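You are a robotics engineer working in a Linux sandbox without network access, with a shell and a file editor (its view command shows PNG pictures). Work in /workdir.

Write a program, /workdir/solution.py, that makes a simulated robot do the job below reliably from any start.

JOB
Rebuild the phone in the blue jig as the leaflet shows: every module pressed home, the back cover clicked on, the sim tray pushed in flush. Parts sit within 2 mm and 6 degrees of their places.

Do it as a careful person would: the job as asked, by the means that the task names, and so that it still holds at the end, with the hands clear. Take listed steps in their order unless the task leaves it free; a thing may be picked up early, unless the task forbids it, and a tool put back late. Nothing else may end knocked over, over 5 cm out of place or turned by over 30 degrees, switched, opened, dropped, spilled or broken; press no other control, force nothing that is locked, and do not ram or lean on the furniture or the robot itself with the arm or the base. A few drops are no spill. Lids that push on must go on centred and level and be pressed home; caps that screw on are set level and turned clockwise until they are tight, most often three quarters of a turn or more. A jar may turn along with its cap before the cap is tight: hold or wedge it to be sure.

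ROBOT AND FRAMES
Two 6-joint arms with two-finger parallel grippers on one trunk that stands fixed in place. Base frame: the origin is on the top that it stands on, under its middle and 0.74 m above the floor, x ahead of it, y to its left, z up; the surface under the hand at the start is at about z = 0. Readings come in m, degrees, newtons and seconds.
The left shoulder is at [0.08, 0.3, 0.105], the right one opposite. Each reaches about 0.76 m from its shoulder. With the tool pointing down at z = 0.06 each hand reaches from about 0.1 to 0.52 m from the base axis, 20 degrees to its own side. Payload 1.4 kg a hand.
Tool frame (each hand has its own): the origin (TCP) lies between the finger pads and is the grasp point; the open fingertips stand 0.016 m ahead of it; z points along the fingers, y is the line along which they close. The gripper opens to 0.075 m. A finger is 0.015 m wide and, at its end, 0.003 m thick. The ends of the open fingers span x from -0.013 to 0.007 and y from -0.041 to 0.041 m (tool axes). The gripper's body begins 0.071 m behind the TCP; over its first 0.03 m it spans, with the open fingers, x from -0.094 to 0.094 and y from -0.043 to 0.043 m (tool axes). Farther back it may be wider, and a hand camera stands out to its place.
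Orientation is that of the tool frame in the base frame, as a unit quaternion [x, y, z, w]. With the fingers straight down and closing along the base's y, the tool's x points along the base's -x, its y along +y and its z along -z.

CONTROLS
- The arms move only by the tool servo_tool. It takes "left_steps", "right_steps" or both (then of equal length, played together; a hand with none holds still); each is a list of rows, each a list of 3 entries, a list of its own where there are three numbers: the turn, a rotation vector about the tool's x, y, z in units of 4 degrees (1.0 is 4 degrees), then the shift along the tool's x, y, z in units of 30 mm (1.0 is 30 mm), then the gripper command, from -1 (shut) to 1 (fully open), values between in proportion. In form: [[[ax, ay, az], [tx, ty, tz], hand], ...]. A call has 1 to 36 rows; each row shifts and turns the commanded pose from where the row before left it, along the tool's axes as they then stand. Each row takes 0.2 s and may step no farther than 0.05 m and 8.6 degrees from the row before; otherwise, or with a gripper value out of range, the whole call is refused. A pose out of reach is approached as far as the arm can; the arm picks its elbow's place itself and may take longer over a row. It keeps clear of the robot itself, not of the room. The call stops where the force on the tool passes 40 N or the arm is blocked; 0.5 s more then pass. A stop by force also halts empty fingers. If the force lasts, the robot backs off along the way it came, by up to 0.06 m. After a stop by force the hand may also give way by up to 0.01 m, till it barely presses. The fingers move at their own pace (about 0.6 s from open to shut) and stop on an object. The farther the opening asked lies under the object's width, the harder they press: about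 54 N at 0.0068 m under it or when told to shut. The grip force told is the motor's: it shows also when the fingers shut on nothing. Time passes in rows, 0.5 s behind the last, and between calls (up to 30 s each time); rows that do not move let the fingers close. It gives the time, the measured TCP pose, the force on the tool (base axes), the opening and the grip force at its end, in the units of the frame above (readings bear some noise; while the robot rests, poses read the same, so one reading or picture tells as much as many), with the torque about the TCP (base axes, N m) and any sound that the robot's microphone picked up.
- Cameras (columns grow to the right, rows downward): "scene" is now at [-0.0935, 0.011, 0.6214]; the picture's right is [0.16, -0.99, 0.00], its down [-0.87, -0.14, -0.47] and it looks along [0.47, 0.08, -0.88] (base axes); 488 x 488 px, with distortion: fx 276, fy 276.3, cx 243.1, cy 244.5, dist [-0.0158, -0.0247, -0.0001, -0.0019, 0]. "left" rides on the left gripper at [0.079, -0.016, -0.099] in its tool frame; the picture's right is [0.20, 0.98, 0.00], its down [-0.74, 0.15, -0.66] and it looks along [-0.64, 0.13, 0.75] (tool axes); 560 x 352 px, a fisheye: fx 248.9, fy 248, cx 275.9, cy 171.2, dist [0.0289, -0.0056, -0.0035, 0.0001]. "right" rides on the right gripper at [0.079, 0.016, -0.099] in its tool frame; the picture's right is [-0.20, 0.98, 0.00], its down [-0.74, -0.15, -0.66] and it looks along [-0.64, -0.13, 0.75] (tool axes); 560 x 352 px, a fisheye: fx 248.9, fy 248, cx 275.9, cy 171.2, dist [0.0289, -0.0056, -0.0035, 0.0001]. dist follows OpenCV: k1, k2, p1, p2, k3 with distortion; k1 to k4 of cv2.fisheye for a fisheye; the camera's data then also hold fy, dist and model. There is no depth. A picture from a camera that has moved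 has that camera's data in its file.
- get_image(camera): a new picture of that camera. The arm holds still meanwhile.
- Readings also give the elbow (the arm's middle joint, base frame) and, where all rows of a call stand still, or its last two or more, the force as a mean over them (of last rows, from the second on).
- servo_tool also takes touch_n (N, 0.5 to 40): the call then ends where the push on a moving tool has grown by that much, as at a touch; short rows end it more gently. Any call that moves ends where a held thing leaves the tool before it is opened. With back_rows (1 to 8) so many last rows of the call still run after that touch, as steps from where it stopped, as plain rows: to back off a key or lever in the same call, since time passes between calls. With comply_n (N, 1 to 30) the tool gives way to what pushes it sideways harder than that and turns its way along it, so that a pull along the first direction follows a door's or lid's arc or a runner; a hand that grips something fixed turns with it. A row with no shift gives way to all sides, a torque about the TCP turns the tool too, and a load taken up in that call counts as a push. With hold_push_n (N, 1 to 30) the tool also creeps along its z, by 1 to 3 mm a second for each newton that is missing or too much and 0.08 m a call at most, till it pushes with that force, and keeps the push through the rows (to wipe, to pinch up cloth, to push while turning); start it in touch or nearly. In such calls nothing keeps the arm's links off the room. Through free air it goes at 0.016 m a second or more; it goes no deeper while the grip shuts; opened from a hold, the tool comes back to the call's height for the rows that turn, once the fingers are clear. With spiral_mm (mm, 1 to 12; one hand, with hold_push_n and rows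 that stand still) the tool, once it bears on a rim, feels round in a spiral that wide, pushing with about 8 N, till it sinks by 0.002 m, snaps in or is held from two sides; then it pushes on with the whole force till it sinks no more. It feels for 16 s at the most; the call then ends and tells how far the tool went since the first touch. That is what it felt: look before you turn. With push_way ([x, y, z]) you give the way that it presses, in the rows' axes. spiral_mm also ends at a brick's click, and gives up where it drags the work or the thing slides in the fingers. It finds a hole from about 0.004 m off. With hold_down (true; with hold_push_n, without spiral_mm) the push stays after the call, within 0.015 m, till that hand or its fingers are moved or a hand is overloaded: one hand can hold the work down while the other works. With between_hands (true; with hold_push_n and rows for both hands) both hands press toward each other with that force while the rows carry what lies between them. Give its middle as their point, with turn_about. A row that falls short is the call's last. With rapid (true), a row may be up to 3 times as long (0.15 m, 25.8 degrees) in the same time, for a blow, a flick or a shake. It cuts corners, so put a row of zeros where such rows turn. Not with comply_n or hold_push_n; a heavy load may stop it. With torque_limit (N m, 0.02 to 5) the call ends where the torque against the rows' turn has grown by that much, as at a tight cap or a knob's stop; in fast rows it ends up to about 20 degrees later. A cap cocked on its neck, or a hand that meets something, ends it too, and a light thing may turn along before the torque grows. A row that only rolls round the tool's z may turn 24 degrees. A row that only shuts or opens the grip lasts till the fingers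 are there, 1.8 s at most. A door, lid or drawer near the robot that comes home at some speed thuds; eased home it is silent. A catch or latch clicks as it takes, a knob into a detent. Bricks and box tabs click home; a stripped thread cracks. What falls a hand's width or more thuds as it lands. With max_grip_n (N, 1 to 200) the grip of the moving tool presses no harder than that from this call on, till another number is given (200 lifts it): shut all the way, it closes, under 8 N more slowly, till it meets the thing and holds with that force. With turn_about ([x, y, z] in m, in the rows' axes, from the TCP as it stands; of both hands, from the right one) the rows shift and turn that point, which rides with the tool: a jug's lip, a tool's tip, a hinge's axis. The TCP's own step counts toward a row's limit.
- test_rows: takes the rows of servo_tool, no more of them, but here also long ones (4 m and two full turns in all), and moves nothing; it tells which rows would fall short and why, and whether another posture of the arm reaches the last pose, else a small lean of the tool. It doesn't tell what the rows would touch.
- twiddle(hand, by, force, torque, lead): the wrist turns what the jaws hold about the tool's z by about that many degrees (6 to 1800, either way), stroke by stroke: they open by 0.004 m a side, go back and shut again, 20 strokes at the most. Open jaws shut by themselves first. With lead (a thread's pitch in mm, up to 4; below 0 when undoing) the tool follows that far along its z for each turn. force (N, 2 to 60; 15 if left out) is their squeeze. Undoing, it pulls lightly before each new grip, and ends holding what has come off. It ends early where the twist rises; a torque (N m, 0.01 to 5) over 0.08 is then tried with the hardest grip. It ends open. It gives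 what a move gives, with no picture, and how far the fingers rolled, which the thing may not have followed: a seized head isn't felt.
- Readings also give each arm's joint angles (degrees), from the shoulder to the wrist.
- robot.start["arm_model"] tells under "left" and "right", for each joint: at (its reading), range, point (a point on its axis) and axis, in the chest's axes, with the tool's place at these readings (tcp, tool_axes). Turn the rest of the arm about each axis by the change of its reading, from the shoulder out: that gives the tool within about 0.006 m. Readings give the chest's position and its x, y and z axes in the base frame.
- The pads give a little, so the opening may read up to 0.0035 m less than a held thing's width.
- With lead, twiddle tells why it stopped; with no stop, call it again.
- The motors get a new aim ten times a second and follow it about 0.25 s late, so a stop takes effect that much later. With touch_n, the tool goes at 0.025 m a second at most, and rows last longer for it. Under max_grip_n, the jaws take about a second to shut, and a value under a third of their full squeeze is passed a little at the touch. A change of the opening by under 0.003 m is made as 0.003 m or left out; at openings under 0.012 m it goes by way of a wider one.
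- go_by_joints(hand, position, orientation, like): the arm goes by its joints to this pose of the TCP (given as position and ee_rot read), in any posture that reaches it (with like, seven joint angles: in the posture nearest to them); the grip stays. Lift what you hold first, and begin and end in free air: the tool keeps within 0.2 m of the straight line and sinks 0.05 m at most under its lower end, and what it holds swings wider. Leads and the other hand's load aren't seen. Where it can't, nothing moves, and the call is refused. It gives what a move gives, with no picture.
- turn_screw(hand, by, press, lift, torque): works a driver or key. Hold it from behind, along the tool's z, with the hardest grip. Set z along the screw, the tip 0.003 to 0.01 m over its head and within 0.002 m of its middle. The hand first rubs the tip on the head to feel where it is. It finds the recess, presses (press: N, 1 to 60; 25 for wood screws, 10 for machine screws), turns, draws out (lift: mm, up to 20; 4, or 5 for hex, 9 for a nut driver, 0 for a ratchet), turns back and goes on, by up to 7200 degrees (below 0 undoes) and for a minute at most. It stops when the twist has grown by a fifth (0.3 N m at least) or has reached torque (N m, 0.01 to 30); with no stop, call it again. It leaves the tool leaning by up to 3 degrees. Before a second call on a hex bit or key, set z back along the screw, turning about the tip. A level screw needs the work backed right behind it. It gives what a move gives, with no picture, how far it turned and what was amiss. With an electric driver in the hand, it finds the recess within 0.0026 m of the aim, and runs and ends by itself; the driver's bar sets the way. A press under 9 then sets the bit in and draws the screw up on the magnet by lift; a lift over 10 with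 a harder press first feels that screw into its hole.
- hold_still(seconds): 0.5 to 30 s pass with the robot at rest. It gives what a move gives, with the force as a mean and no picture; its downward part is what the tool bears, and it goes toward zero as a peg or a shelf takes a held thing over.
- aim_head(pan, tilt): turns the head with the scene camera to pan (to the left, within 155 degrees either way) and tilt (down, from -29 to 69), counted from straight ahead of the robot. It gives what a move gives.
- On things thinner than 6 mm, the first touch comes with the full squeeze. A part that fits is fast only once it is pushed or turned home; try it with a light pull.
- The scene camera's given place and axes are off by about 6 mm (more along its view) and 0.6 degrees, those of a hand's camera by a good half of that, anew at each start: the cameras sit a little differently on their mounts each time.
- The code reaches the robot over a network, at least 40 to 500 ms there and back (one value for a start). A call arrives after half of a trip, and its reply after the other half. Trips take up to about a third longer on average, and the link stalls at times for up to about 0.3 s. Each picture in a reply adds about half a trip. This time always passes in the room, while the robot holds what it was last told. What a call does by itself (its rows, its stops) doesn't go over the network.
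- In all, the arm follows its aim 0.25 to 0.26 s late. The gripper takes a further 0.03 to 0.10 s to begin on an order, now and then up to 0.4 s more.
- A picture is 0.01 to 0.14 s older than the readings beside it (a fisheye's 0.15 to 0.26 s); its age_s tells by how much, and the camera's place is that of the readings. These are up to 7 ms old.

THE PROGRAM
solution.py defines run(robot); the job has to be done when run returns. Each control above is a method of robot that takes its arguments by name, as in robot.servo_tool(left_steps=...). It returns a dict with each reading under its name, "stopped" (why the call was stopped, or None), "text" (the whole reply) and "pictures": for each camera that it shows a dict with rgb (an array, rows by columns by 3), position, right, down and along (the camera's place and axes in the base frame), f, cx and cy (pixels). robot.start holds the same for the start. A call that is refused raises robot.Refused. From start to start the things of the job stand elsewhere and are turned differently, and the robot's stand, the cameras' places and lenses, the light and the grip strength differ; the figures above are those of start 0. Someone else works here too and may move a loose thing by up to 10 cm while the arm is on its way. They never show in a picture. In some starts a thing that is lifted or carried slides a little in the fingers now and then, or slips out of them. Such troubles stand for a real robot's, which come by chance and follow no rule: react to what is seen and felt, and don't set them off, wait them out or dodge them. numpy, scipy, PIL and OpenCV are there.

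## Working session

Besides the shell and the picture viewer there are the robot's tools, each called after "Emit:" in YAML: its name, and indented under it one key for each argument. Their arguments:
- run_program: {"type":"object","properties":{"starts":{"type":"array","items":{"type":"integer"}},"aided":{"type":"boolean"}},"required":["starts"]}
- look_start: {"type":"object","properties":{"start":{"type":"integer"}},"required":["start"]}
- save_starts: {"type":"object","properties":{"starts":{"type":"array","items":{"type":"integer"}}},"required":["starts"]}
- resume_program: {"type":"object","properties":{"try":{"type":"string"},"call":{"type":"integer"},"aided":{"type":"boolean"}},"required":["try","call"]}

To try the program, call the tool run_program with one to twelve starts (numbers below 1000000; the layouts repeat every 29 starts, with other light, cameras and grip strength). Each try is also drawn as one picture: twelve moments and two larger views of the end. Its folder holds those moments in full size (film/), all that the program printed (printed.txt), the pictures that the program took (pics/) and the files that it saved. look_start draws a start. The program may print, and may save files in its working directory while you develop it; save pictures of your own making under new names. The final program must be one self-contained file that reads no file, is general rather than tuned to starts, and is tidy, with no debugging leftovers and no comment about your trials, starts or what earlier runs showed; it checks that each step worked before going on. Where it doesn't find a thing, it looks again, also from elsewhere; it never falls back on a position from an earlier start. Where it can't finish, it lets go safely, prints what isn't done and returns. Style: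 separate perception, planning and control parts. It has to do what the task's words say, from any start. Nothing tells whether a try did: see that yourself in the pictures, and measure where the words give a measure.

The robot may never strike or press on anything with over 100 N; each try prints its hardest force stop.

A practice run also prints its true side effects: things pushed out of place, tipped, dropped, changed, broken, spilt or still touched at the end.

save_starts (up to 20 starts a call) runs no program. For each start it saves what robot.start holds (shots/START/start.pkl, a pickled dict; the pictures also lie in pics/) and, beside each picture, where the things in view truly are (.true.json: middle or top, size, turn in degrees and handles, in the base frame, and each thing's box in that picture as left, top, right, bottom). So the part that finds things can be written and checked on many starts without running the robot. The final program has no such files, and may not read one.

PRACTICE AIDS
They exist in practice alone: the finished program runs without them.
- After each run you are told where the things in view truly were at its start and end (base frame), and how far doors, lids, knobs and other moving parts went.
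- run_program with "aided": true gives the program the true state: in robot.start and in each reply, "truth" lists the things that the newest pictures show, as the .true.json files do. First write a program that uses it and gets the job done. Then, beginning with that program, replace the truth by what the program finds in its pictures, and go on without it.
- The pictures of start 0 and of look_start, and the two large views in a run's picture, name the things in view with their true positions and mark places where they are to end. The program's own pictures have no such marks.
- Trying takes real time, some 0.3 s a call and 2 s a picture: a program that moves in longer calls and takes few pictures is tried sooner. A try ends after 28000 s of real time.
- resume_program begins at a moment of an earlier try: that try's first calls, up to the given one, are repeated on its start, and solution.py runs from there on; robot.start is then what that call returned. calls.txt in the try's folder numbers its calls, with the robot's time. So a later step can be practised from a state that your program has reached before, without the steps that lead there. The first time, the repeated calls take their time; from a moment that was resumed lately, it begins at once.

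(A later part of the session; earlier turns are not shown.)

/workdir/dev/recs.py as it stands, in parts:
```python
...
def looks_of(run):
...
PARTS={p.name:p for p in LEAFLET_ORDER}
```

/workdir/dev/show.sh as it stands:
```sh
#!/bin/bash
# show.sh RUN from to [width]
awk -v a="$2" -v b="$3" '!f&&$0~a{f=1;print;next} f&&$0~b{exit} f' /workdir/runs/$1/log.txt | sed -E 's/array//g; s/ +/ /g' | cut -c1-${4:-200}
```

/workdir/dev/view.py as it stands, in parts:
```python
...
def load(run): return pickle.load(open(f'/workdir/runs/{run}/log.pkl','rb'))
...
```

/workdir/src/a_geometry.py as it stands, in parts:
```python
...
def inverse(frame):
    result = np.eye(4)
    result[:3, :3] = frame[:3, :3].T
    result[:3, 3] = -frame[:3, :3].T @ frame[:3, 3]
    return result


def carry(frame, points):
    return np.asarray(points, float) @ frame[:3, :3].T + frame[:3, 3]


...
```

```bash
cd /workdir; cat dev/recs.py dev/core.py; dev/show.sh 022_start2 "pick +vibration" "fit_in" 190 | grep -v "#"; dev/show.sh 022_start9 "pick +vibration" "fit_in" 190 | grep -v "#"
```

```text
from core import *
import pickle
def looks_of(run):
    d=pickle.load(open('/workdir/runs/%s/rec.pkl'%run,'rb')); lenses={s:Lens(d['start']['pictures'][s]) for s in ('left','right')}
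    pics=[(k['camera'],r) for n,k,r in d['rec'] if n=='get_image']
    first=min(d['looks']) if d['looks'] else 0
    if 'first_pic' in d: first=d['first_pic']+1
    out={}
    for n,l in d['looks'].items():
        cam,r=pics[n-first]; assert cam==l['side']
        out[n]=dict(l,lens=lenses[cam],img=r['pictures'][cam]['rgb'].astype(np.float32),reply=r,run=run,n=n)
    return out
PARTS={p.name:p for p in LEAFLET_ORDER}
import sys,os,glob,time
sys.path.insert(0,'/workdir/dev')
from view import *
import numpy as np
np.set_printoptions(suppress=True,linewidth=200,precision=2)
for f in sorted(glob.glob('/workdir/src/*.py')): exec(compile(open(f).read(),f,'exec'))
def campose(pic):
    T=np.eye(4); R=np.c_[pic['right'],pic['down'],pic['along']]
    T[:3,:3]=Rotation.from_matrix(R).as_matrix(); T[:3,3]=np.array(pic['position'])*1000
    return T
def ortho(lens,img,T,xr,yr,z,k=8):
    # T: cam<-body ; picture with +X up and +Y left
    X,Y=np.meshgrid(np.arange(xr[1],xr[0],-1/k),np.arange(yr[1],yr[0],-1/k),indexing='ij')
    uv=lens.project(carry(T,np.stack([X,Y,np.full_like(X,z)],-1))).astype(np.float32)
    return cv2.remap(img,uv[...,0],uv[...,1],cv2.INTER_CUBIC)
def grid(im,xr,yr,k,step=10,alpha=0.35):
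    im=np.ascontiguousarray(np.clip(im,0,255).astype(np.uint8)); o=im.copy()
    for x in range(int(np.ceil(xr[0]/step))*step,int(xr[1])+1,step):
        r=int(round((xr[1]-x)*k)); cv2.line(o,(0,r),(im.shape[1],r),(255,255,0),1); cv2.putText(im,str(x),(2,r-2),0,0.45,(255,0,0),1)
    for y in range(int(np.ceil(yr[0]/step))*step,int(yr[1])+1,step):
        c=int(round((yr[1]-y)*k)); cv2.line(o,(c,0),(c,im.shape[0]),(255,255,0),1); cv2.putText(im,str(y),(c+2,im.shape[0]-4),0,0.45,(255,0,0),1)
    return cv2.addWeighted(im,1-alpha,o,alpha,0)
== @282 pick vibration motor right yaw 0 pitch 0 cost 1.4 wall 500
L80 mod m0.88 s3.5 jump [2.1 0.7 1.2] tip [13.2 -2.6 52.4] | m0.92 e0.56 px453 rel [ 0. 0.2 0. -0. 0. 2.1] TRUE [ 234. -192. 17.] 14 tilt 0
L81 mod m0.88 s1.6 jump [-0.3 -0.3 0.1] tip [13.8 -1.4 24.7] | m0.82 e0.71 px563 rel [0.4 0.1 0. 0. 0. 2.9] TRUE [ 234. -192. 17.] 14 tilt 0
L82 mod m0.87 s0.9 jump [-0.1 0.2 0. ] tip [14.2 -1.1 16.6] | m0.75 e0.72 px567 rel [0.4 0. 0. 0. 0. 2.9] TRUE [ 234. -192. 17.] 14 tilt 0
L83 mod m0.88 s1.4 jump [ 0.1 -0. -0.3] tip [14.4 -1.6 16.5] | m0.73 e0.72 px580 rel [0.4 0. 0. 0. 0. 2.3] TRUE [ 234. -192. 17.] 14 tilt 0
L84 mod m0.88 s1.1 jump [0.1 0. 0.1] tip [14.1 -1.6 16.6] | m0.81 e0.73 px222 rel [0.4 0. 0. 0. 0. 3.5] TRUE [ 234. -191. 17.] 14 tilt 1
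held off [ 0.37 0. 0.31 -0. 0.12 -0. ]
== @293 place vibration motor right yaw 0 pitch 0 cost 1.4 wall 518
L85 jig m0.83 s9.8 jump [-1.5 0.6 -1.6] tip [ 5.3 -41.5 45. ] | m0.88 e0.74 px218 rel [-0.4 2.2 16.8 -0.7 1.8 0.5] TRUE [322. -22. 47.] -3 tilt 1
drift [-0.19 -0.03 -0.06] [-0.02 -1.01 0.01]
drop 1.6221291205299124 hover 7.0
L86 jig m0.82 s4.5 jump [-0.6 0.2 -0.3] tip [ 5.9 -43.5 35.4] | m0.80 e0.62 px219 rel [ 0. 0.2 7.2 -0.2 2.1 -0.1] TRUE [323. -24. 37.] -3 tilt 2
drift [-0.22 0.01 0.02] [-0. 0.7 0.02]
L87 jig m0.83 s4.2 jump [-0.6 0.2 -0.3] tip [ 5.2 -44.1 29.6] | m0.82 e0.64 px204 rel [-0.7 -0.4 1.4 -0.1 1.1 0.1] TRUE [322. -24. 32.] -3 tilt 3
drift [-0.16 -0. -0.03] [-0.01 0.26 0.02]
landed [-0.84 -0.36 -0.08]
L88 jig m0.83 s1.8 jump [ 0.8 -0.1 0.2] tip [ 6.5 -43.9 35.1] | m0.80 e0.64 px219 rel [ 0.6 -0.2 7. 0. 1. -0. ] TRUE [323. -24. 37.] -3 tilt 4
drift [-0.19 0.01 0. ] [-0.01 0.71 0.04]
L89 jig m0.82 s4.8 jump [-0.4 0.1 0.3] tip [ 5.4 -44.4 29.7] | m0.78 e0.58 px203 rel [-0.3 -0.7 1.9 -0.4 -1.4 -0.1] TRUE [323. -25. 32.] -3 tilt 4
drift [-0.3 -0.02 -0.04] [-0.01 -0.64 0. ]
landed [-0.64 -0.66 -0.04]
L90 jig m0.82 s1.7 jump [ 0.2 0. -0.5] tip [ 6.1 -44. 34.5] | m0.76 e0.57 px211 rel [ 0.5 -0.3 6.3 0.1 0.2 -0.1] TRUE [323. -24. 37.] -3 tilt 3
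drift [-0.38 0.02 0.01] [-0. -0.15 0.04]
L91 jig m0.83 s1.3 jump [-0.1 -0.1 0.2] tip [ 5.2 -44.1 29.4] | m0.80 e0.63 px205 rel [-0.8 -0.4 1.4 -0.2 0.8 0.1] TRUE [322. -24. 32.] -3 tilt 3
drift [-0.08 0. -0.04] [-0.01 0.76 0.02]
landed [-0.87 -0.34 -0.29]
L92 jig m0.83 s2.4 jump [ 0.5 -0.5 -0.4] tip [ 6.7 -43.9 34.2] | m0.78 e0.62 px219 rel [ 0.9 -0.2 6.1 0.1 0.5 -0.1] TRUE [324. -24. 37.] -4 tilt 3
drift [-0.3 0.01 0.01] [-0. -0.19 0.03]
L93 jig m0.83 s1.2 jump [-0.3 0.7 0.2] tip [ 5.9 -43.3 35.3] | m0.79 e0.61 px217 rel [0.1 0.4 7.2 0.3 0.7 0. ] TRUE [323. -24. 38.] -3 tilt 4
drift [-0.24 0.01 0.01] [-0.01 0.82 0.04]
L94 jig m0.84 s3.8 jump [-0.3 -0.1 0.3] tip [ 6.1 -43.3 29. ] | m0.77 e0.64 px189 rel [ 0.4 0.4 1.2 -0.4 -2.2 0.1] TRUE [323. -23. 31.] -3 tilt 4
drift [-0.38 -0.04 -0.06] [-0.02 -1.64 -0.02]
landed [ 0.06 0.4 -0.69]
L95 jig m0.90 s13.5 jump [-0.3 -0.1 1.8] tip [ 6.4 -43. 42.9] | m0.83 e0.60 px434 rel [ 0.1 -0.1 0.2 0.1 -1.9 -9.9] TRUE [324. -24. 28.] -6 tilt 0
== @335 press vibration motor right yaw 0 pitch 0 cost 1.4 wall 591
L96 jig m0.90 s2.6 jump [-0.3 -0.2 -0.1] tip [ 5.6 -43.6 35.8]
touch [ 1.27 1.53 -0.43]
lean 20 False
after [-0.34 2.7 -0.89]
L97 jig m0.90 s1.3 jump [ 0.1 -0.2 0.4] tip [ 6.6 -39.5 46.9] | m0.92 e0.52 px473 rel [-0.7 -0.2 -0. -1.3 1.9 3.1] TRUE [324. -24. 28.] -7 tilt 0
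RESULT vibration motor (([324., -24., 28.]), -7.0, 0, ([25., 31.])) (([318., 20., 26.]), 0.0, 0, ([22., 30.]))
== @280 pick vibration motor right yaw 0 pitch 5 cost 7.5 wall 511
L78 mod m0.89 s2.3 jump [ 0.5 -0.7 0.8] tip [12.4 -1.9 51. ] | m0.89 e0.68 px479 rel [ 0.3 0.1 0. -0. 0. 0. ] TRUE [416. -94. 17.] 9 tilt 0
L79 mod m0.86 s1.8 jump [-0. -0.4 -0.1] tip [11.8 -2.3 23.2] | m0.86 e0.77 px551 rel [ 0.2 0.1 0. 0. 0. -5.9] TRUE [416. -94. 17.] 9 tilt 0
L80 mod m0.85 s0.6 jump [-0. -0.1 -0. ] tip [14.4 -2.5 17.4] | m0.84 e0.75 px587 rel [ 0.2 0. 0. 0. 0. -13.2] TRUE [416. -94. 17.] 9 tilt 0
L81 mod m0.85 s0.5 jump [-0.1 -0. 0.1] tip [14.6 -2.4 17.4] | m0.90 e0.70 px224 rel [ 0.3 -0.1 0. 0. 0. -13.7] TRUE [416. -94. 17.] 9 tilt 1
held off [-0.36 -0. -0.03 -0. -0.01 -0. ]
== @295 place vibration motor right yaw 0 pitch 5 cost 7.5 wall 536
L82 jig m0.89 s2.5 jump [ 0.4 -0.6 -0.4] tip [ 6.9 -44.6 47.7] | m0.87 e0.42 px227 rel [-0.3 -0.9 19.1 -0.1 2.6 0.2] TRUE [324. 25. 46.] 7 tilt 0
drift [ 0.37 -0.04 -0.26] [-0. 2.11 -0.07]
drop 0.6925452262831371 hover 7.0
L83 jig m0.89 s0.5 jump [ 0. -0. -0.2] tip [ 6.9 -43.4 36.5] | m0.84 e0.74 px225 rel [ 0.3 0.3 7.7 0.1 -0.1 -0. ] TRUE [324. 26. 35.] 7 tilt 0
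drift [-0.13 -0. -0.03] [ 0. -0.09 0.02]
L84 jig m0.89 s1.8 jump [-0.2 -0.2 0.3] tip [ 7. -43.4 29. ] | m0.82 e0.61 px182 rel [ 0.3 0.3 0.2 0.3 -0.9 0. ] TRUE [324. 27. 28.] 7 tilt 0
drift [-0.1 -0.02 -0.1 ] [-0.02 -0.73 -0.01]
landed [ 0.25 0.34 -0.61]
L85 jig m0.89 s1.6 jump [-0.5 0.3 -0.3] tip [ 8.7 -41.3 42.5] | m0.93 e0.64 px490 rel [-0.2 0.3 0.3 -1.7 -1.6 1.5] TRUE [324. 27. 28.] 7 tilt 0
== @309 press vibration motor right yaw 0 pitch 5 cost 7.5 wall 561
L86 jig m0.89 s2.1 jump [ 0.6 -0.5 0.3] tip [ 7. -44.4 36.3]
L87 jig m0.89 s0.7 jump [-0.2 0.2 0. ] tip [ 6.6 -43.8 37.2]
touch [-0.32 0.26 0.26]
lean 20 False
after [-1.08 0.99 -0.13]
L88 jig m0.89 s0.9 jump [ 0.3 0.1 -0.1] tip [ 7.5 -41.3 47.5] | m0.91 e0.61 px488 rel [-0.6 0.3 0.1 -1.4 0.1 -0.4] TRUE [324. 27. 28.] 6 tilt 0
RESULT vibration motor (([324., 27., 28.]), 6.0, 0, ([25., 31.])) (([318., 70., 26.]), 0.0, 0, ([22., 30.]))
```

```bash
cd /workdir; cat > dev/t31.py <<'EOF'
from recs import *
import sys
def tr(truth,name):
    for t in truth or []:
        if name in t['name'] and 'centre' in t: return np.array(t['centre'])*1000
for run in sys.argv[1:]:
    L=looks_of(run); out={}
    fr=[tr(l['truth'],'phone frame') for l in L.values()]; fr=np.median([f for f in fr if f is not None],0)
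    for n,l in sorted(L.items()):
        if l['fixture']!='jig' or not l['part'] or l['subject'] is None: continue
        w=l['parts'][l['part']]
        if w['holder'] not in ('left','right'): continue
        t=tr(l['truth'],l['part'])
        if t is None: continue
        P=PARTS[l['part']]; mid=(0,0,P.size[2]/2)
        geo=carry(inverse(l['place'])@l['tip']@w['pose'],mid); mea=carry(inverse(l['anchor'])@l['subject'],mid)
        t=t-(fr[0],fr[1],0)
        out.setdefault(l['part'],[]).append(np.r_[geo-t,mea-t])
    print(run)
    for p,v in out.items():
        v=np.array(v); print('  %-16s n%2d geo %s meas %s sd %s'%(p,len(v),v.mean(0)[:3].round(1),v.mean(0)[3:].round(1),v.std(0)[3:].round(1)))
EOF
OMP_NUM_THREADS=1 python dev/t31.py 022_start2 022_start5 022_start8 022_start9
```

```text
022_start2
  port board       n 4 geo [ 0.4 -0.1  0.3] meas [ 0.1 -0.2  0.6] sd [0.2 0.2 0.6]
  main board       n 4 geo [-0.2  0.5  0.4] meas [-0.1  0.6  0.2] sd [0.4 0.3 0.5]
  radio shield     n 3 geo [0.1 0.4 0.3] meas [-0.   0.4  0.2] sd [0.9 0.  0.2]
  shield plate     n 5 geo [0.2 0.3 1.1] meas [-0.1  0.2  1.1] sd [0.4 0.1 0.2]
  earpiece         n 3 geo [0.4 0.2 0.4] meas [0.6 0.3 0.7] sd [0.1 0.3 0.4]
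  small camera     n 3 geo [ 1.4 -0.   0.3] meas [ 1.2 -0.   0.4] sd [0.1 0.3 0.1]
  large camera     n 6 geo [-0.5  0.3 -3.6] meas [ 0.6  0.3 -3.9] sd [0.3 0.3 0.4]
  vibration motor  n10 geo [ 1.4  0.2 -2. ] meas [ 1.7  0.2 -2. ] sd [0.3 0.3 0.4]
  loudspeaker      n 3 geo [-0.  -0.   0.6] meas [ 0.3 -0.1  0.8] sd [0.1 0.1 0.1]
  battery          n 3 geo [ 0.2  1.  -0.2] meas [0.  0.6 0.3] sd [0.2 0.5 0.3]
  link strip       n 5 geo [0.2 0.3 0. ] meas [0.3 0.3 0.5] sd [0.3 0.2 0.3]
022_start5
  port board       n 7 geo [-0.4 -0.3  0.1] meas [ 0.1 -0.3  0.4] sd [0.4 0.5 0.3]
  main board       n 4 geo [ 0.1  0.4 -0.1] meas [ 0.1  0.4 -0.1] sd [0.3 0.2 0.2]
  radio shield     n 5 geo [-0.1  0.2  1.1] meas [0.  0.2 1. ] sd [0.3 0.4 0.3]
  shield plate     n 3 geo [-0.   0.1  0.8] meas [0.2 0.1 0.8] sd [0.2 0.1 0.3]
  earpiece         n 3 geo [0.2 0.4 0.6] meas [0.2 0.4 0.8] sd [0.3 0.3 0.1]
  small camera     n 4 geo [-1.1 -0.  -0.5] meas [ 0.3 -0.  -0.5] sd [0.4 0.2 0.2]
  large camera     n 8 geo [ 1.   0.6 -1.2] meas [ 1.1  0.7 -1.2] sd [0.3 0.3 0.2]
  vibration motor  n 4 geo [ 0.2  0.3 -0.2] meas [ 0.3  0.3 -0.1] sd [0.2 0.4 0.3]
  loudspeaker      n 3 geo [-0.7  0.3  0.6] meas [-0.   0.3  0.6] sd [0.5 0.2 0.2]
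  link strip       n 4 geo [-0.2  0.1 -0.7] meas [-0.1  0.6 -0.3] sd [0.2 0.4 0.4]
  back cover       n 5 geo [0.1 0.3 1. ] meas [-0.2  0.3  0.6] sd [0.3 0.3 0.3]
  sim tray         n 2 geo [-2.3  0.1  0.7] meas [-1.4  0.2  0.7] sd [0.1 0.1 0.2]
022_start8
  port board       n 6 geo [-0.7 -0.5  1.1] meas [-0.7 -0.5  1.4] sd [0.4 0.2 0.5]
  main board       n 3 geo [0.3 0.6 0.2] meas [0.2 0.7 0.3] sd [0.  0.2 0.2]
  radio shield     n 4 geo [0.5 0.5 0.2] meas [0.4 0.4 0.1] sd [0.5 0.2 0.1]
  shield plate     n 3 geo [0.4 0.6 0.7] meas [0.3 0.6 0.8] sd [0.6 0.3 0.1]
  earpiece         n 3 geo [-0.3  0.8 -0.8] meas [ 1.3  0.8 -0.6] sd [0.2 0.1 0.3]
  small camera     n 4 geo [ 0.6 -0.2  0.2] meas [ 0.6 -0.2  0.4] sd [0.2 0.4 0.2]
  large camera     n 3 geo [ 0.7 -0.3  0.3] meas [ 0.8 -0.3  0.3] sd [0.2 0.1 0.2]
  vibration motor  n 3 geo [0.6 0.2 0. ] meas [0.6 0.2 0.1] sd [0.2 0.3 0.2]
  loudspeaker      n 4 geo [ 0.  -0.   1.5] meas [ 0.1 -0.1  1.6] sd [0.5 0.5 1.2]
  battery          n 3 geo [0.1 1.4 0.1] meas [-0.1  0.7  0.7] sd [0.4 0.4 0.5]
  link strip       n 4 geo [ 0.4  0.8 -0. ] meas [ 0.5  0.2 -0. ] sd [0.3 0.1 0.4]
  back cover       n 3 geo [-0.2  0.1  1.1] meas [-0.5  0.1  0.7] sd [0.4 0.3 0.4]
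  sim tray         n 3 geo [-1.3  0.4  1.1] meas [-1.8  0.3  1.7] sd [0.2 0.3 0.1]
022_start9
  port board       n 4 geo [-1.  -0.3  0.8] meas [-0.6 -0.4  1. ] sd [0.5 0.4 0.2]
  main board       n 4 geo [-0.   0.6 -0.1] meas [-0.1  0.5  0. ] sd [0.3 0.1 0.3]
  radio shield     n 3 geo [-0.   0.8  1. ] meas [0.  0.7 0.9] sd [0.4 0.1 0.3]
  shield plate     n 3 geo [0.2 0.4 0.3] meas [0.3 0.4 0.3] sd [0.5 0.1 0. ]
  earpiece         n 3 geo [0.4 0.8 0. ] meas [0.5 0.8 0.2] sd [0.3 0.3 0.4]
  small camera     n 4 geo [ 0.7  0.  -1.2] meas [ 1.3  0.1 -1. ] sd [0.2 0.1 0.2]
  large camera     n 3 geo [ 1.1  0.1 -0.6] meas [ 1.2  0.1 -0.5] sd [0.1 0.2 0.1]
  vibration motor  n 3 geo [0.6 0.2 0.9] meas [0.6 0.2 1. ] sd [0.2 0.4 0.3]
  loudspeaker      n 4 geo [-0.3  0.   1.1] meas [-0.3  0.   1.1] sd [0.2 0.3 0.2]
  battery          n 4 geo [0.6 1.  0.6] meas [0.4 0.5 1. ] sd [0.1 0.4 0.7]
  link strip       n 4 geo [ 0.8  0.8 -1.3] meas [ 0.8  0.2 -0.5] sd [0.3 0.3 0.3]
  back cover       n 4 geo [ 0.1 -0.1  1.2] meas [-0.4 -0.3  0.2] sd [0.2 0.3 0.2]
  sim tray         n 3 geo [-2.8  0.7 -0.1] meas [-2.7  0.7  0.9] sd [0.4 0.2 0.3]
```

```bash
cd /workdir; cat dev/t29.py dev/calib.py; grep -h -E "^== .* pick|held off|^L.* (boa|mod)" runs/022_start5/log.txt | sed -E 's/array//g; s/ +/ /g' | cut -c1-150 | sed -n 22,48p
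```

```text
import sys; sys.path.insert(0,'/workdir/dev')
from calib import *
from recs import looks_of, PARTS
rest=sys.argv[1]
L=[l for run in sys.argv[2:] for l in looks_of(run).values() if l['fixture']==rest]
mine=[p for p in LEAFLET_ORDER if p.rest==rest]
P=dict(sx=170,sy=120,top=5.4)
for p in mine:
    k=p.name.replace(' ','_'); P.update({k+'.x':p.post[0],k+'.y':p.post[1],k+'.sx':p.post[2],k+'.sy':p.post[3],k+'.h':14.0})
def build(P):
    return [box(0,0,P['sx'],P['sy'],0,P['top'],'pink')]+[box(*[P[p.name.replace(' ','_')+a] for a in ('.x','.y','.sx','.sy')],P['top'],P[p.name.replace(' ','_')+'.h'],'post') for p in mine]
views=[]
for l in L:
    others=[Body(finger_solids(l['opening'],0.5)+PALM,l['mount'],mask=True)]
    solids=[s for n,w in l['parts'].items() if w['holder']==rest for s in moved([box(0,0,*(PARTS[n].size[:2]+1),-0.3,PARTS[n].size[2]+0.3,'chip')],w['pose'])]
    if solids: others.append(Body(solids,l['anchor'],mask=True))
    views.append(dict(lens=l['lens'],img=l['img'],pose=l['anchor'],others=others))
print(len(views))
calibrate(build,P,[k for k in P if k not in('sx',)],views,iters=4,sig=1.0)
from jigm import *
import multiprocessing as mp, copy
cv2.setNumThreads(1)
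Lens.FINE=3
def same(a,b): return a.points.shape==b.points.shape and np.allclose(a.points,b.points)
def view_system(args):
    # returns normal equations over [dims, lens(4), pose(6)]
    vi=args; v=G['views'][vi]; lens=v['lens']; img=v['img']; S=G['S']
    b=Body(S,v['pose'],(3,3,3,2,2,2),G['pivot']); others=v['others']
    bodies=[b]+others
    fit_bodies(lens,img,bodies,2,focus=[b] if G['focus'] is None else [Body(G['focus'],b.pose)])
    w=window_of(lens,[b] if G['focus'] is None else [Body(G['focus'],b.pose)],5)
    st=Comparison(lens,img,bodies,w); cmap=dict(zip(st.drawing.keys,st.colours)); gain=np.median(st.colours/st.drawing.colours,0)
    def paint(Sx,ww):
        d=Drawing(lens,[Body(Sx,b.pose)]+others,ww)
        return soften(d.paint(np.array([cmap.get(k,c*gain) for k,c in zip(d.keys,d.colours)])),0.7)
    cols=[]; V=st.valid
    for (Sp,Sm,ch) in G['pert']:
        Jd=np.zeros_like(st.seen)
        if ch:
            ww=window_of(lens,[Body(ch,b.pose)],3)
            ww=tuple(slice(max(a.start,c.start),min(a.stop,c.stop)) for a,c in zip(ww,w))
            if min(a.stop-a.start for a in ww)>2:
                loc=tuple(slice(a.start-c.start,a.stop-c.start) for a,c in zip(ww,w))
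                Jd[loc]=(paint(Sp,ww)-paint(Sm,ww))/(2*G['d'])*st.light[loc]
        cols.append(Jd[V])
    near,owner=st.drawing.foremost(3); mine=(owner==0)[V]
    pts=lens.pixel_rays[w][V]/np.maximum(near[V],1e-3)[:,None]
    uv=(lens.project(pts)-lens.centre); r2=((uv/lens.focal)**2).sum(1,keepdims=True)
    fl=np.concatenate([np.stack([uv/lens.focal[0],np.tile([1.,0],(len(uv),1)),np.tile([0,1.],(len(uv),1)),uv*r2*0.01],-1),image_flow(lens,b,pts)],-1)
    Jp=-(st.slope[V]@fl)*mine[:,None,None]
    Jall=np.concatenate([np.stack(cols,-1),Jp],-1); W=st.weight[V]/4
    Jw=(Jall*W[:,None,None]).reshape(-1,Jall.shape[-1])
    H=Jw.T@Jall.reshape(-1,Jall.shape[-1]); g=Jw.T@st.error[V].ravel()
    return H,g,b.pose,b.match
G={}
def calibrate(build,P,names,views,iters=3,pivot=(0,0,0),sig=0.5,lensfree=False,focus=None,d=0.15,over=1.3):
    P=dict(P)
    for it in range(iters):
        t=time.time(); S=build(P); pert=[]
        for n in names:
            Sp=build({**P,n:P[n]+d}); Sm=build({**P,n:P[n]-d})
            pert.append((Sp,Sm,[x for a,c in zip(Sp,Sm) if not same(a,c) for x in (a,c)]))
        G.update(views=views,S=S,pert=pert,pivot=pivot,d=d,focus=focus)
        with mp.Pool(2) as pool: res=pool.map(view_system,range(len(views)))
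        nd=len(names); lenses=list({id(v['lens']):v['lens'] for v in views}.values()); N=nd+4*len(lenses)+6*len(views)
        H=np.zeros((N,N)); g=np.zeros(N)
        for i,(h,gg,T,m) in enumerate(res):
            li=[id(x) for x in lenses].index(id(views[i]['lens']))
            ix=np.r_[np.arange(nd),nd+4*li+np.arange(4),nd+4*len(lenses)+6*i+np.arange(6)]
            H[np.ix_(ix,ix)]+=h; g[ix]+=gg
        pr=np.r_[np.full(nd,1/sig**2),np.full(4*len(lenses),1e-1 if lensfree else 1e9),np.full(6*len(views),1.)]
        C=np.linalg.inv(H+np.diag(pr)); dx=over*C@g; sd=np.sqrt(np.diag(C))
        for k,n in enumerate(names): P[n]=round(float(P[n]+np.clip(dx[k],-0.7,0.7)),2)
        for i,v in enumerate(views):
            s=dx[nd+4*len(lenses)+6*i:][:6]; v['pose']=res[i][2]@pose(pivot)@pose(s[:3],s[3:])@inverse(pose(pivot))
        if lensfree:
            for li,l in enumerate(lenses):
                s=dx[nd+4*li:][:4]
                new=Lens(dict(f=l.focal[0]+s[0],fy=l.focal[1]+s[0],cx=l.centre[0]+s[1],cy=l.centre[1]+s[2],dist=l.dist+[0.01*s[3],0,0,0],model='fisheye',rgb=np.zeros((l.height,l.width))))
                l.__dict__.update(new.__dict__); print('  lens',l.focal,l.centre,'%.4f'%l.dist[0],sd[nd+4*li:][:4])
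        print('it',it,'match %.3f'%np.mean([r[3] for r in res]),'maxstep %.2f'%np.abs(dx[:nd]).max(),'%.0fs'%(time.time()-t),flush=True)
    print(', '.join(f'{n}={P[n]}'+('' if sd[k]<0.08 else '(%.1f)'%sd[k]) for k,n in enumerate(names)))
    return P
L40 boa m0.89 s1.8 jump [-0.5 0.3 -0. ] tip [-55.7 -28.9 22.6] | m0.64 e0.44 px1325 rel [ 0.3 -0.3 -0. -0. 0. 0.4] TRUE [255. 298. 15.] -18 tilt 0
L41 boa m0.88 s1.6 jump [ 0.2 -0.1 -0.3] tip [-54.8 -28.4 13.7] | m0.66 e0.34 px1347 rel [ 0.2 -0.3 -0. 0. 0. 0.1] TRUE [255. 298. 15.] -18 tilt 0
L42 boa m0.88 s1.1 jump [ 0.1 0.1 -0. ] tip [-54.7 -28.4 13.6] | m0.68 e0.21 px868 rel [ 0.4 -0.2 -0. 0. 0. 0.3] TRUE [255. 298. 16.] -18 tilt 1
held off [-0.03 0. 0.44 -0. -0.15 -0. ]
== @193 pick earpiece left yaw 0 pitch 0 cost 0.0 wall 322
L49 boa m0.87 s1.7 jump [-0.2 -0.1 0.6] tip [60.3 -2.5 49.3] | m0.97 e0.85 px642 rel [ 0.3 0. 0. 0. -0. -0.6] TRUE [372. 288. 17.] -18 tilt 0
L50 boa m0.86 s1.2 jump [-0.3 0.2 0.1] tip [60.6 -1.7 25.4] | m0.88 e0.65 px695 rel [ 0.5 0. 0. 0. -0. -0.6] TRUE [372. 288. 17.] -18 tilt 0
L51 boa m0.86 s0.7 jump [ 0.1 0.3 -0.2] tip [60.5 -1.9 16.8] | m0.83 e0.64 px726 rel [ 0.7 0. 0. 0. -0. -0.8] TRUE [372. 288. 17.] -18 tilt 0
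L52 boa m0.86 s1.4 jump [ 0.1 -0. 0.3] tip [61. -1.7 16.9] | m0.86 e0.67 px279 rel [ 0.9 0.5 0. 0. -0. -2.6] TRUE [373. 288. 17.] -19 tilt 0
held off [-0.12 0. 0.26 0. -0.1 -0. ]
== @229 pick small camera left yaw 0 pitch 0 cost 0.0 wall 379
L59 boa m0.89 s2.8 jump [0.1 0.9 0.6] tip [57.8 36.6 52.7] | m0.82 e0.66 px526 rel [ 0.5 0.4 -0. 0. -0. 1. ] TRUE [384. 324. 18.] -18 tilt 0
L60 boa m0.89 s1.2 jump [-0.3 0.1 0. ] tip [60.6 37.5 28.7] | m0.69 e0.65 px598 rel [ 0.5 0.2 -0. 0. -0. -4.3] TRUE [384. 324. 18.] -18 tilt 0
L61 boa m0.89 s1.2 jump [-0.1 -0.4 -0.1] tip [61. 35.4 16.3] | m0.69 e0.68 px670 rel [ 0.5 0.2 -0. 0. 0. -4.3] TRUE [384. 324. 18.] -18 tilt 0
L62 boa m0.88 s1.8 jump [ 0.1 0.6 -0. ] tip [62.3 36. 17.1] | m0.85 e0.70 px294 rel [ 1.9 0.1 -0. 0. 0. -3.4] TRUE [385. 323. 18.] -23 tilt 0
held off [-1.56 -0. -0.83 0. -0.2 0. ]
== @271 pick large camera left yaw 0 pitch 0 cost 0.0 wall 446
L70 boa m0.86 s1.5 jump [0. 0.3 0.2] tip [18.7 38.4 51.6] | m0.93 e0.68 px593 rel [ 0.2 0.2 -0. 0. 0. 2.2] TRUE [344. 337. 18.] -18 tilt 0
L71 boa m0.86 s1.3 jump [ 0. 0.1 -0.1] tip [18. 35.5 26.9] | m0.84 e0.61 px730 rel [ 0.3 0.2 -0. 0. 0. -1.3] TRUE [344. 337. 18.] -18 tilt 0
L72 boa m0.85 s1.2 jump [-0.3 -0.1 -0.3] tip [18.2 36.4 15.8] | m0.68 e0.51 px771 rel [ 0.2 -0.1 -0. 0. 0. 3.6] TRUE [344. 337. 18.] -18 tilt 0
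L73 boa m0.85 s1.1 jump [ 0.2 -0. 0.1] tip [17.4 36. 16.9] | m0.86 e0.67 px335 rel [ 0. 0. -0. 0. 0. 4.1] TRUE [343. 337. 19.] -20 tilt 0
held off [ 0.78 0. -0.61 0. -0.04 0. ]
== @326 pick vibration motor right yaw 0 pitch 0 cost 3.3 wall 536
L85 mod m0.87 s3.9 jump [-1.8 -0. 0.8] tip [13.4 2.1 54.1] | m0.92 e0.52 px469 rel [ 0.1 0.2 0. 0. -0. -3.3] TRUE [ 249. -127. 17.] 20 tilt 0
L86 mod m0.86 s2.3 jump [-0.3 0.1 -0.3] tip [13.8 1. 26.8] | m0.86 e0.73 px549 rel [ 0.2 0.1 0. 0. 0. -5.4] TRUE [ 249. -127. 17.] 20 tilt 0
L87 mod m0.84 s2.1 jump [ 0.8 -0.1 -0. ] tip [14.5 -2.6 16.8] | m0.79 e0.74 px617 rel [ 0.3 0. 0. 0. 0. -5.5] TRUE [ 249. -127. 17.] 20 tilt 0
L88 mod m0.85 s1.3 jump [ 0.1 -0.3 0.1] tip [14.4 -3. 17.1] | m0.81 e0.78 px239 rel [ 0.4 -1.2 0. 0. 0. -9.4] TRUE [ 249. -128. 17.] 21 tilt 0
```

```bash
cd /workdir; cat > dev/t32.py <<'EOF'
from recs import *
import sys
rows={}
for run in sys.argv[1:]:
    d=pickle.load(open('/workdir/runs/%s/rec.pkl'%run,'rb')); last=d['start']
    for i,(name,k,r) in enumerate(d['rec']):
        if name=='servo_tool':
            h='left' if 'left_steps' in k else 'right'; st=k[h+'_steps']
            a,b=last[h+'_opening']*1000,r[h+'_opening']*1000
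            if len(st)==1 or 'max_grip_n' in k:
                kind='close' if 'max_grip_n' in k else 'open0' if a<2 else 'release' if last[h+'_grip_force']>5 else 'other'
                R=Rotation.from_quat(last[h+'_ee_rot']).as_matrix()
                dp=(np.array(r[h+'_position'])-last[h+'_position'])*1000
                rows.setdefault(kind,[]).append(np.r_[R.T@dp,np.array(st[0][1])*30,b])
        if 'left_opening' in r: last=r
for kind,v in rows.items():
    v=np.array(v); print(kind,len(v),'mean',v.mean(0)[:6],'sd',v.std(0)[:6],'max',abs(v).max(0)[:3])
print(np.array(rows['close']).round(1)[np.linalg.norm(np.array(rows['close'])[:,:3],axis=1)>0.5])
print(np.array(rows['release']).round(1)[np.linalg.norm(np.array(rows['release'])[:,:3],axis=1)>0.5])
EOF
OMP_NUM_THREADS=1 python dev/t32.py 022_start2 022_start5 022_start8 022_start9
```

```text
close 53 mean [-0.03 -0.14 -0.11 -0.08 -0.07 -0.31] sd [0.62 0.54 0.47 0.84 0.96 1.24] max [1.8  1.26 1.24]
release 52 mean [ 0.11 -0.07 -0.37 -0.42 -0.07 -2.85] sd [0.56 0.68 0.49 0.86 1.03 1.18] max [1.35 1.49 1.71]
open0 49 mean [-0.22  0.   -0.41  0.36 -0.1   2.15] sd [0.55 0.66 0.61 0.76 0.73 1.17] max [1.38 1.91 2.02]
other 14 mean [-0.17  0.11 -0.26 -0.05 -0.31 -0.85] sd [0.58 0.72 0.58 0.9  1.05 1.22] max [1.09 1.7  1.81]
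[[ 0.6  0.3  0.2 -0.6 -0.2 -1.1 10.7]
 [ 0.  -0.9 -0.2 -0.5 -1.1 -1.1 21.3]
 [ 0.4 -0.4  0.4 -0.1 -1.3 -1.6  9.6]
 [-0.6 -0.9 -0.1  0.2 -1.1  1.4 11.2]
 [ 0.1 -0.7 -0.1  0.4 -0.8  0.1 12.2]
 [ 0.6  0.6  0.1  0.4  1.4 -0.4 10.4]
 [-0.5 -0.   0.  -0.4  0.9 -0.6  7. ]
 [-0.7  1.  -0.9 -1.6  1.4 -1.1 59.3]
 [ 0.4 -0.6 -0.7  0.7 -1.4 -0.2 10.6]
 [-0.2 -0.6  0.1  0.  -0.5 -0.4 21.1]
 [-0.2  0.7  0.1  0.5  1.2 -0.7  8.9]
 [-1.2  0.3 -1.  -1.1 -1.   1.3 11.2]
 [ 1.3  0.  -0.8  1.1  1.   0.1 12.2]
 [-0.2  0.6  0.2  0.2  1.8  1.1 42. ]
 [ 0.3 -0.6 -0.6  0.6 -1.3 -2.1  7. ]
 [-0.1 -0.1  1.2 -0.8  0.2 -2.6 59.2]
 [-1.2 -0.3  0.8  0.7 -0.7 -2.7 59.5]
 [-0.4 -0.8  0.7  1.8 -0.5  1.2 15.3]
 [ 0.4 -0.3 -0.2  1.3  0.1  1.5 31.2]
 [ 0.6 -1.2 -0.2  1.  -0.6  0.1 12.2]
 [ 0.7  0.1 -0.   0.2 -0.6 -1.2 21.3]
 [-0.5  0.5 -0.9 -1.5  0.5 -1.8  8.7]
 [ 0.6 -0.3  0.4 -0.2 -0.9  0.3 11. ]
 [ 0.5  1.  -0.2  1.4  0.6 -1.6 10.3]
 [ 0.4 -0.6  0.1  0.1 -0.9 -1.6 41.8]
 [-1.2 -0.1  0.2 -1.4  0.7  1.1  6.8]
 [-0.4 -1.3 -0.9 -0.3 -0.8  0.7 59.3]
 [ 1.8  0.1 -0.2  1.9  0.2 -1.4 59.3]
 [ 0.4 -0.3  0.1  1.1 -0.1 -0.1 15.2]
 [-0.  -0.6  0.1  0.2 -0.7  1.5 10.6]
 [-1.4 -0.5 -0.7 -1.2 -0.4 -0.8 31.2]
 [-0.8 -0.5  0.  -1.1 -0.8 -2.  12.2]
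 [-1.   0.5 -0.3  0.3  0.9 -0.8  8.8]
 [-0.2  0.2 -1.  -0.3  1.3 -2.2 11. ]
 [-1.1 -1.2  0.  -0.9 -1.6 -1.4 10.4]
 [-0.2 -0.7  0.8 -0.5 -1.3 -1.3 11.6]
 [ 0.6 -0.2 -0.6  0.7 -1.4  1.3 41.8]
 [-0.7  1.2 -0.6 -1.2  0.8  2.3  7. ]
 [ 0.2  0.1  0.5 -0.9  1.8  1.5 59.6]
 [ 0.3 -0.3 -0.7  0.3 -1.3 -0.  15.2]]
[[ 0.4  0.4 -0.4  0.8  1.6 -3.2 15.6]
 [ 0.8 -0.2  0.1 -0.1  0.7 -3.3 17.4]
 [ 0.3  0.4 -0.8  0.4 -1.1 -4.2 26.3]
 [-0.5 -0.5 -0.4 -0.7  1.1 -3.1 13.5]
 [ 0.2 -0.9 -0.  -0.1 -1.4 -3.1 13.8]
 [-0.4  1.1 -0.1 -1.1  1.1 -3.1 17.2]
 [ 0.3  0.4 -0.2 -0.   1.8 -2.5 15.3]
 [ 0.6  0.7 -0.   1.   0.8 -3.5 16.1]
 [ 0.7  0.4 -0.  -0.2  0.   0.2 46. ]
 [-0.3  0.5 -0.3 -2.   1.  -3.8 12. ]
 [ 1.3  0.2 -1.3 -0.4 -0.6 -5.7 69.4]
 [-0.2  0.3 -1.2 -0.6  1.3 -3.2 15.8]
 [ 0.7  0.4 -0.5 -0.7 -0.7 -3.1 36.3]
 [ 1.3  0.3 -0.1  0.4 -1.6 -3.8 17.3]
 [ 0.8 -0.   0.9 -0.4 -1.  -2.7 26.2]
 [ 0.  -1.1 -0.1  0.3 -1.5 -2.5 13.9]
 [-0.  -0.3 -1.7 -0.9  0.4 -3.2 15.1]
 [-0.6  0.5  0.1 -1.3 -1.1 -1.1 15.3]
 [ 0.4 -0.1 -0.3  1.3  0.7  0.5 16.1]
 [ 0.8 -0.6 -0.2  0.6 -2.1 -0.9 12. ]
 [-0.3 -0.6  0.4 -1.2 -0.5 -1.5 69.3]
 [ 0.  -0.2 -0.8 -0.2  1.  -4.2 63.4]
 [ 0.4  0.3 -0.4  0.4  1.8 -3.3 15.6]
 [ 0.6 -0.3 -0.7  0.5 -1.5 -2.8 36.1]
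 [-0.4  0.6  0.  -1.1  0.7 -3.6 17.1]
 [-0.7  0.6 -0.6 -1.6  1.3 -3.  26.2]
 [ 0.2 -1.2 -0.8 -0.2 -2.  -3.1 14.1]
 [-0.4  0.7 -0.6 -1.2  1.1 -3.7 15.2]
 [ 0.3  0.1 -0.5 -0.8 -1.2 -3.6 16.3]
 [-0.5  1.   0.1 -0.5  0.4 -1.6 15.2]
 [-0.4  0.  -0.3 -1.7  0.3 -3.6 16. ]
 [ 1.  -1.  -0.8  0.2 -1.7 -3.4 46.7]
 [-0.7 -1.4 -0.2 -0.7  0.2 -2.5 12.2]
 [-0.2 -0.4 -0.4 -0.3  0.  -4.1 69.5]
 [ 0.  -1.2  0.2 -1.5 -1.4 -3.9 64.2]
 [ 0.8 -0.4 -0.2  1.  -0.1 -1.8 20.1]
 [-0.  -0.3 -1.  -1.5 -0.7 -3.8 15.6]
 [-0.2  1.5 -0.1 -1.   1.  -3.  36.2]
 [ 0.3  0.5 -0.2 -0.9  0.3 -3.8 17.2]
 [ 0.5 -0.7 -0.1  0.  -1.  -2.9 26.2]
 [-1.   0.4 -0.3 -1.9  0.4 -3.1 14. ]
 [-0.4 -0.5 -0.5 -2.   0.5 -2.7 14. ]
 [ 0.9 -1.3 -0.1 -0.7 -1.  -2.8 16. ]
 [-1.3  1.  -0.5 -1.7  0.2 -2.  15.2]
 [-0.4  0.5 -1.2 -0.   0.1 -2.5 15.6]
 [ 0.1 -0.7 -1.7 -0.2 -0.6 -4.2 46.8]
 [ 0.7 -0.9  0.   0.4  0.2 -0.6 12. ]
 [ 0.  -0.8 -0.9 -1.3  0.1 -3.9 64.4]
 [-0.4 -0.4 -0.   1.3  0.1 -0.1 20.2]]
```

```bash
cd /workdir; cat > dev/t33.py <<'EOF'
from recs import *
out=[]
for f in sorted(glob.glob('/workdir/runs/*/rec.pkl')):
    try: d=pickle.load(open(f,'rb'))
    except Exception as e: print(f,e); continue
    if not isinstance(d,dict) or 'rec' not in d: continue
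    last=None
    for i,(name,k,r) in enumerate(d['rec']):
        if name=='servo_tool' and last is not None:
            h='left' if 'left_steps' in k else 'right'; st=k[h+'_steps']
            size=max(np.abs(np.array(s[1])).max()*30+np.abs(np.array(s[0])).max()*4 for s in st)
            dp=(np.array(r[h+'_position'])-last[h+'_position'])*1000
            if size<0.3: out.append(np.r_[int(f.split('/')[3][:3]),i,size,len(st),dp,last[h+'_opening']*1000,r[h+'_opening']*1000,len(k)-1])
        if 'left_opening' in r: last=r
out=np.array(out); print(len(out)); print(out[:70].round(2))
EOF
OMP_NUM_THREADS=1 python dev/t33.py
```

```text
264
[[  6.   23.    0.    5.   -0.1  -0.2   0.   16.9   7.6   1. ]
 [  6.   24.    0.    1.    0.   -0.1   0.    7.6  16.5   0. ]
 [  6.   29.    0.    5.    0.    0.    0.3  16.5   7.4   1. ]
 [  6.   30.    0.    1.    0.    0.1   0.    7.4  17.5   0. ]
 [  6.   35.    0.    5.    0.2   0.3   0.7  17.5  10.6   1. ]
 [  6.   36.    0.    1.    0.1  -0.1  -0.1  10.6  16.5   0. ]
 [  6.   41.    0.    5.    0.1   0.    0.   16.5  10.4   1. ]
 [  6.   42.    0.    1.    0.2  -0.1   0.   10.4  16.5   0. ]
 [  6.   52.    0.    5.    0.5   0.2   1.1  16.5   7.6   1. ]
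 [  6.   53.    0.    1.   -0.1   0.1   0.1   7.6  16.5   0. ]
 [  6.   59.    0.    5.   -0.4   1.4   0.1  13.7   7.    1. ]
 [  6.   60.    0.    1.   -0.3  -0.4  -0.9   7.   14.1   0. ]
 [  6.   65.    0.    5.    0.8   0.1  -0.3  14.1   7.8   1. ]
 [  6.   66.    0.    1.   -0.9  -0.6   0.3   7.8  13.9   0. ]
 [  6.   76.    0.    5.   -0.1  -0.2   0.3  13.9   7.2   1. ]
 [  6.   77.    0.    1.   -0.4   0.1   0.2   7.2  14.3   0. ]
 [  6.  103.    0.    5.    0.1   0.    0.1  17.7  12.3   1. ]
 [  6.  104.    0.    1.    0.   -0.1   0.   12.3  18.2   0. ]
 [  6.  109.    0.    5.   -0.1   0.1   0.   18.2  12.3   1. ]
 [  6.  110.    0.    1.    0.    0.    0.   12.3  18.2   0. ]
 [  6.  115.    0.    5.    0.2   0.1   0.5  18.2  12.2   1. ]
 [  6.  116.    0.    1.    0.    0.1   0.   12.2  18.2   0. ]
 [  6.  126.    0.    5.   -0.4   0.5   0.1  37.2  31.2   1. ]
 [  6.  127.    0.    1.    0.7  -0.1  -0.2  31.2  37.2   0. ]
 [  6.  132.    0.    5.   -0.4  -0.5  -0.8  37.2  31.5   1. ]
 [  6.  133.    0.    1.    0.4   0.   -0.2  31.5  36.7   0. ]
 [  6.  143.    0.    5.   -0.6  -0.1  -0.1  27.6  21.3   1. ]
 [  6.  144.    0.    1.    0.1   0.2   0.   21.3  27.4   0. ]
 [  6.  147.    0.    5.    0.1  -0.7   0.   27.4  21.7   1. ]
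 [  6.  148.    0.    1.    0.1   0.2   0.1  21.7  26.6   0. ]
 [  8.    6.    0.    4.    0.4   0.1  -0.1  75.    0.4   1. ]
 [  8.    8.    0.    1.   -0.2   0.1  -0.1   0.4   0.4   0. ]
 [  8.    9.    0.    1.    0.    0.    0.    0.4   0.4   0. ]
 [  8.   10.    0.    1.    0.    0.    0.1   0.4   0.4   0. ]
 [  8.   11.    0.    1.    0.    0.    0.    0.4   0.4   0. ]
 [  8.   13.    0.    1.   -0.3  -0.3   0.    0.4   0.4   0. ]
 [  8.   14.    0.    1.    0.    0.    0.    0.4   0.4   0. ]
 [  8.   15.    0.    1.    0.    0.1   0.    0.4   0.4   0. ]
 [  8.   16.    0.    1.    0.    0.    0.1   0.4   0.4   0. ]
 [  8.   18.    0.    1.    0.1   0.1   0.1   0.4   0.4   0. ]
 [  8.   19.    0.    1.   -1.    0.8   0.4   0.4   0.4   0. ]
 [  8.   20.    0.    1.    0.8  -0.7  -0.3   0.4   0.4   0. ]
 [  8.   21.    0.    1.    0.    0.    0.    0.4   0.4   0. ]
 [  8.   23.    0.    1.    0.    0.    0.    0.4   0.4   0. ]
 [  8.   24.    0.    1.    0.    0.    0.    0.4   0.4   0. ]
 [  8.   25.    0.    1.    0.    0.    0.    0.4   0.4   0. ]
 [  8.   26.    0.    1.    0.   -0.1   0.    0.4   0.4   0. ]
 [  8.   28.    0.    1.    0.2   0.1  -0.2   0.4   0.4   0. ]
 [  8.   29.    0.    1.    0.    0.    0.    0.4   0.4   0. ]
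 [  8.   30.    0.    1.    0.    0.    0.    0.4   0.4   0. ]
 [  8.   31.    0.    1.    0.    0.    0.    0.4   0.4   0. ]
 [  8.   33.    0.    1.   -0.3  -0.3   0.    0.4   0.4   0. ]
 [  8.   34.    0.    1.    0.    0.    0.    0.4   0.4   0. ]
 [  8.   35.    0.    1.    0.    0.    0.    0.4   0.4   0. ]
 [  8.   36.    0.    1.    0.    0.    0.1   0.4   0.4   0. ]
 [  8.   38.    0.    1.    0.1  -0.2  -0.2   0.4   0.4   0. ]
 [  8.   39.    0.    1.    0.    0.    0.    0.4   0.4   0. ]
 [  8.   40.    0.    1.    0.    0.   -0.1   0.4   0.4   0. ]
 [  8.   41.    0.    1.   -0.1   0.    0.    0.4   0.4   0. ]
 [  8.   43.    0.    1.   -0.2  -0.1  -0.2   0.4   0.4   0. ]
 [  8.   44.    0.    1.    0.    0.    0.1   0.4   0.4   0. ]
 [  8.   45.    0.    1.    0.    0.    0.    0.4   0.4   0. ]
 [  8.   46.    0.    1.    0.1   0.    0.    0.4   0.4   0. ]
 [  8.   48.    0.    1.    0.3   0.3   0.5   0.4   0.4   0. ]
 [  8.   49.    0.    1.    0.    0.    0.    0.4   0.4   0. ]
 [  8.   50.    0.    1.    0.    0.    0.    0.4   0.4   0. ]
 [  8.   51.    0.    1.    0.1   0.2  -0.1   0.4   0.4   0. ]
 [  8.   53.    0.    1.   -0.1  -0.1  -0.1   0.4   0.4   0. ]
 [  8.   54.    0.    1.    0.    0.    0.1   0.4   0.4   0. ]
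 [  8.   55.    0.    1.    0.1   0.    0.    0.4   0.4   0. ]]
```

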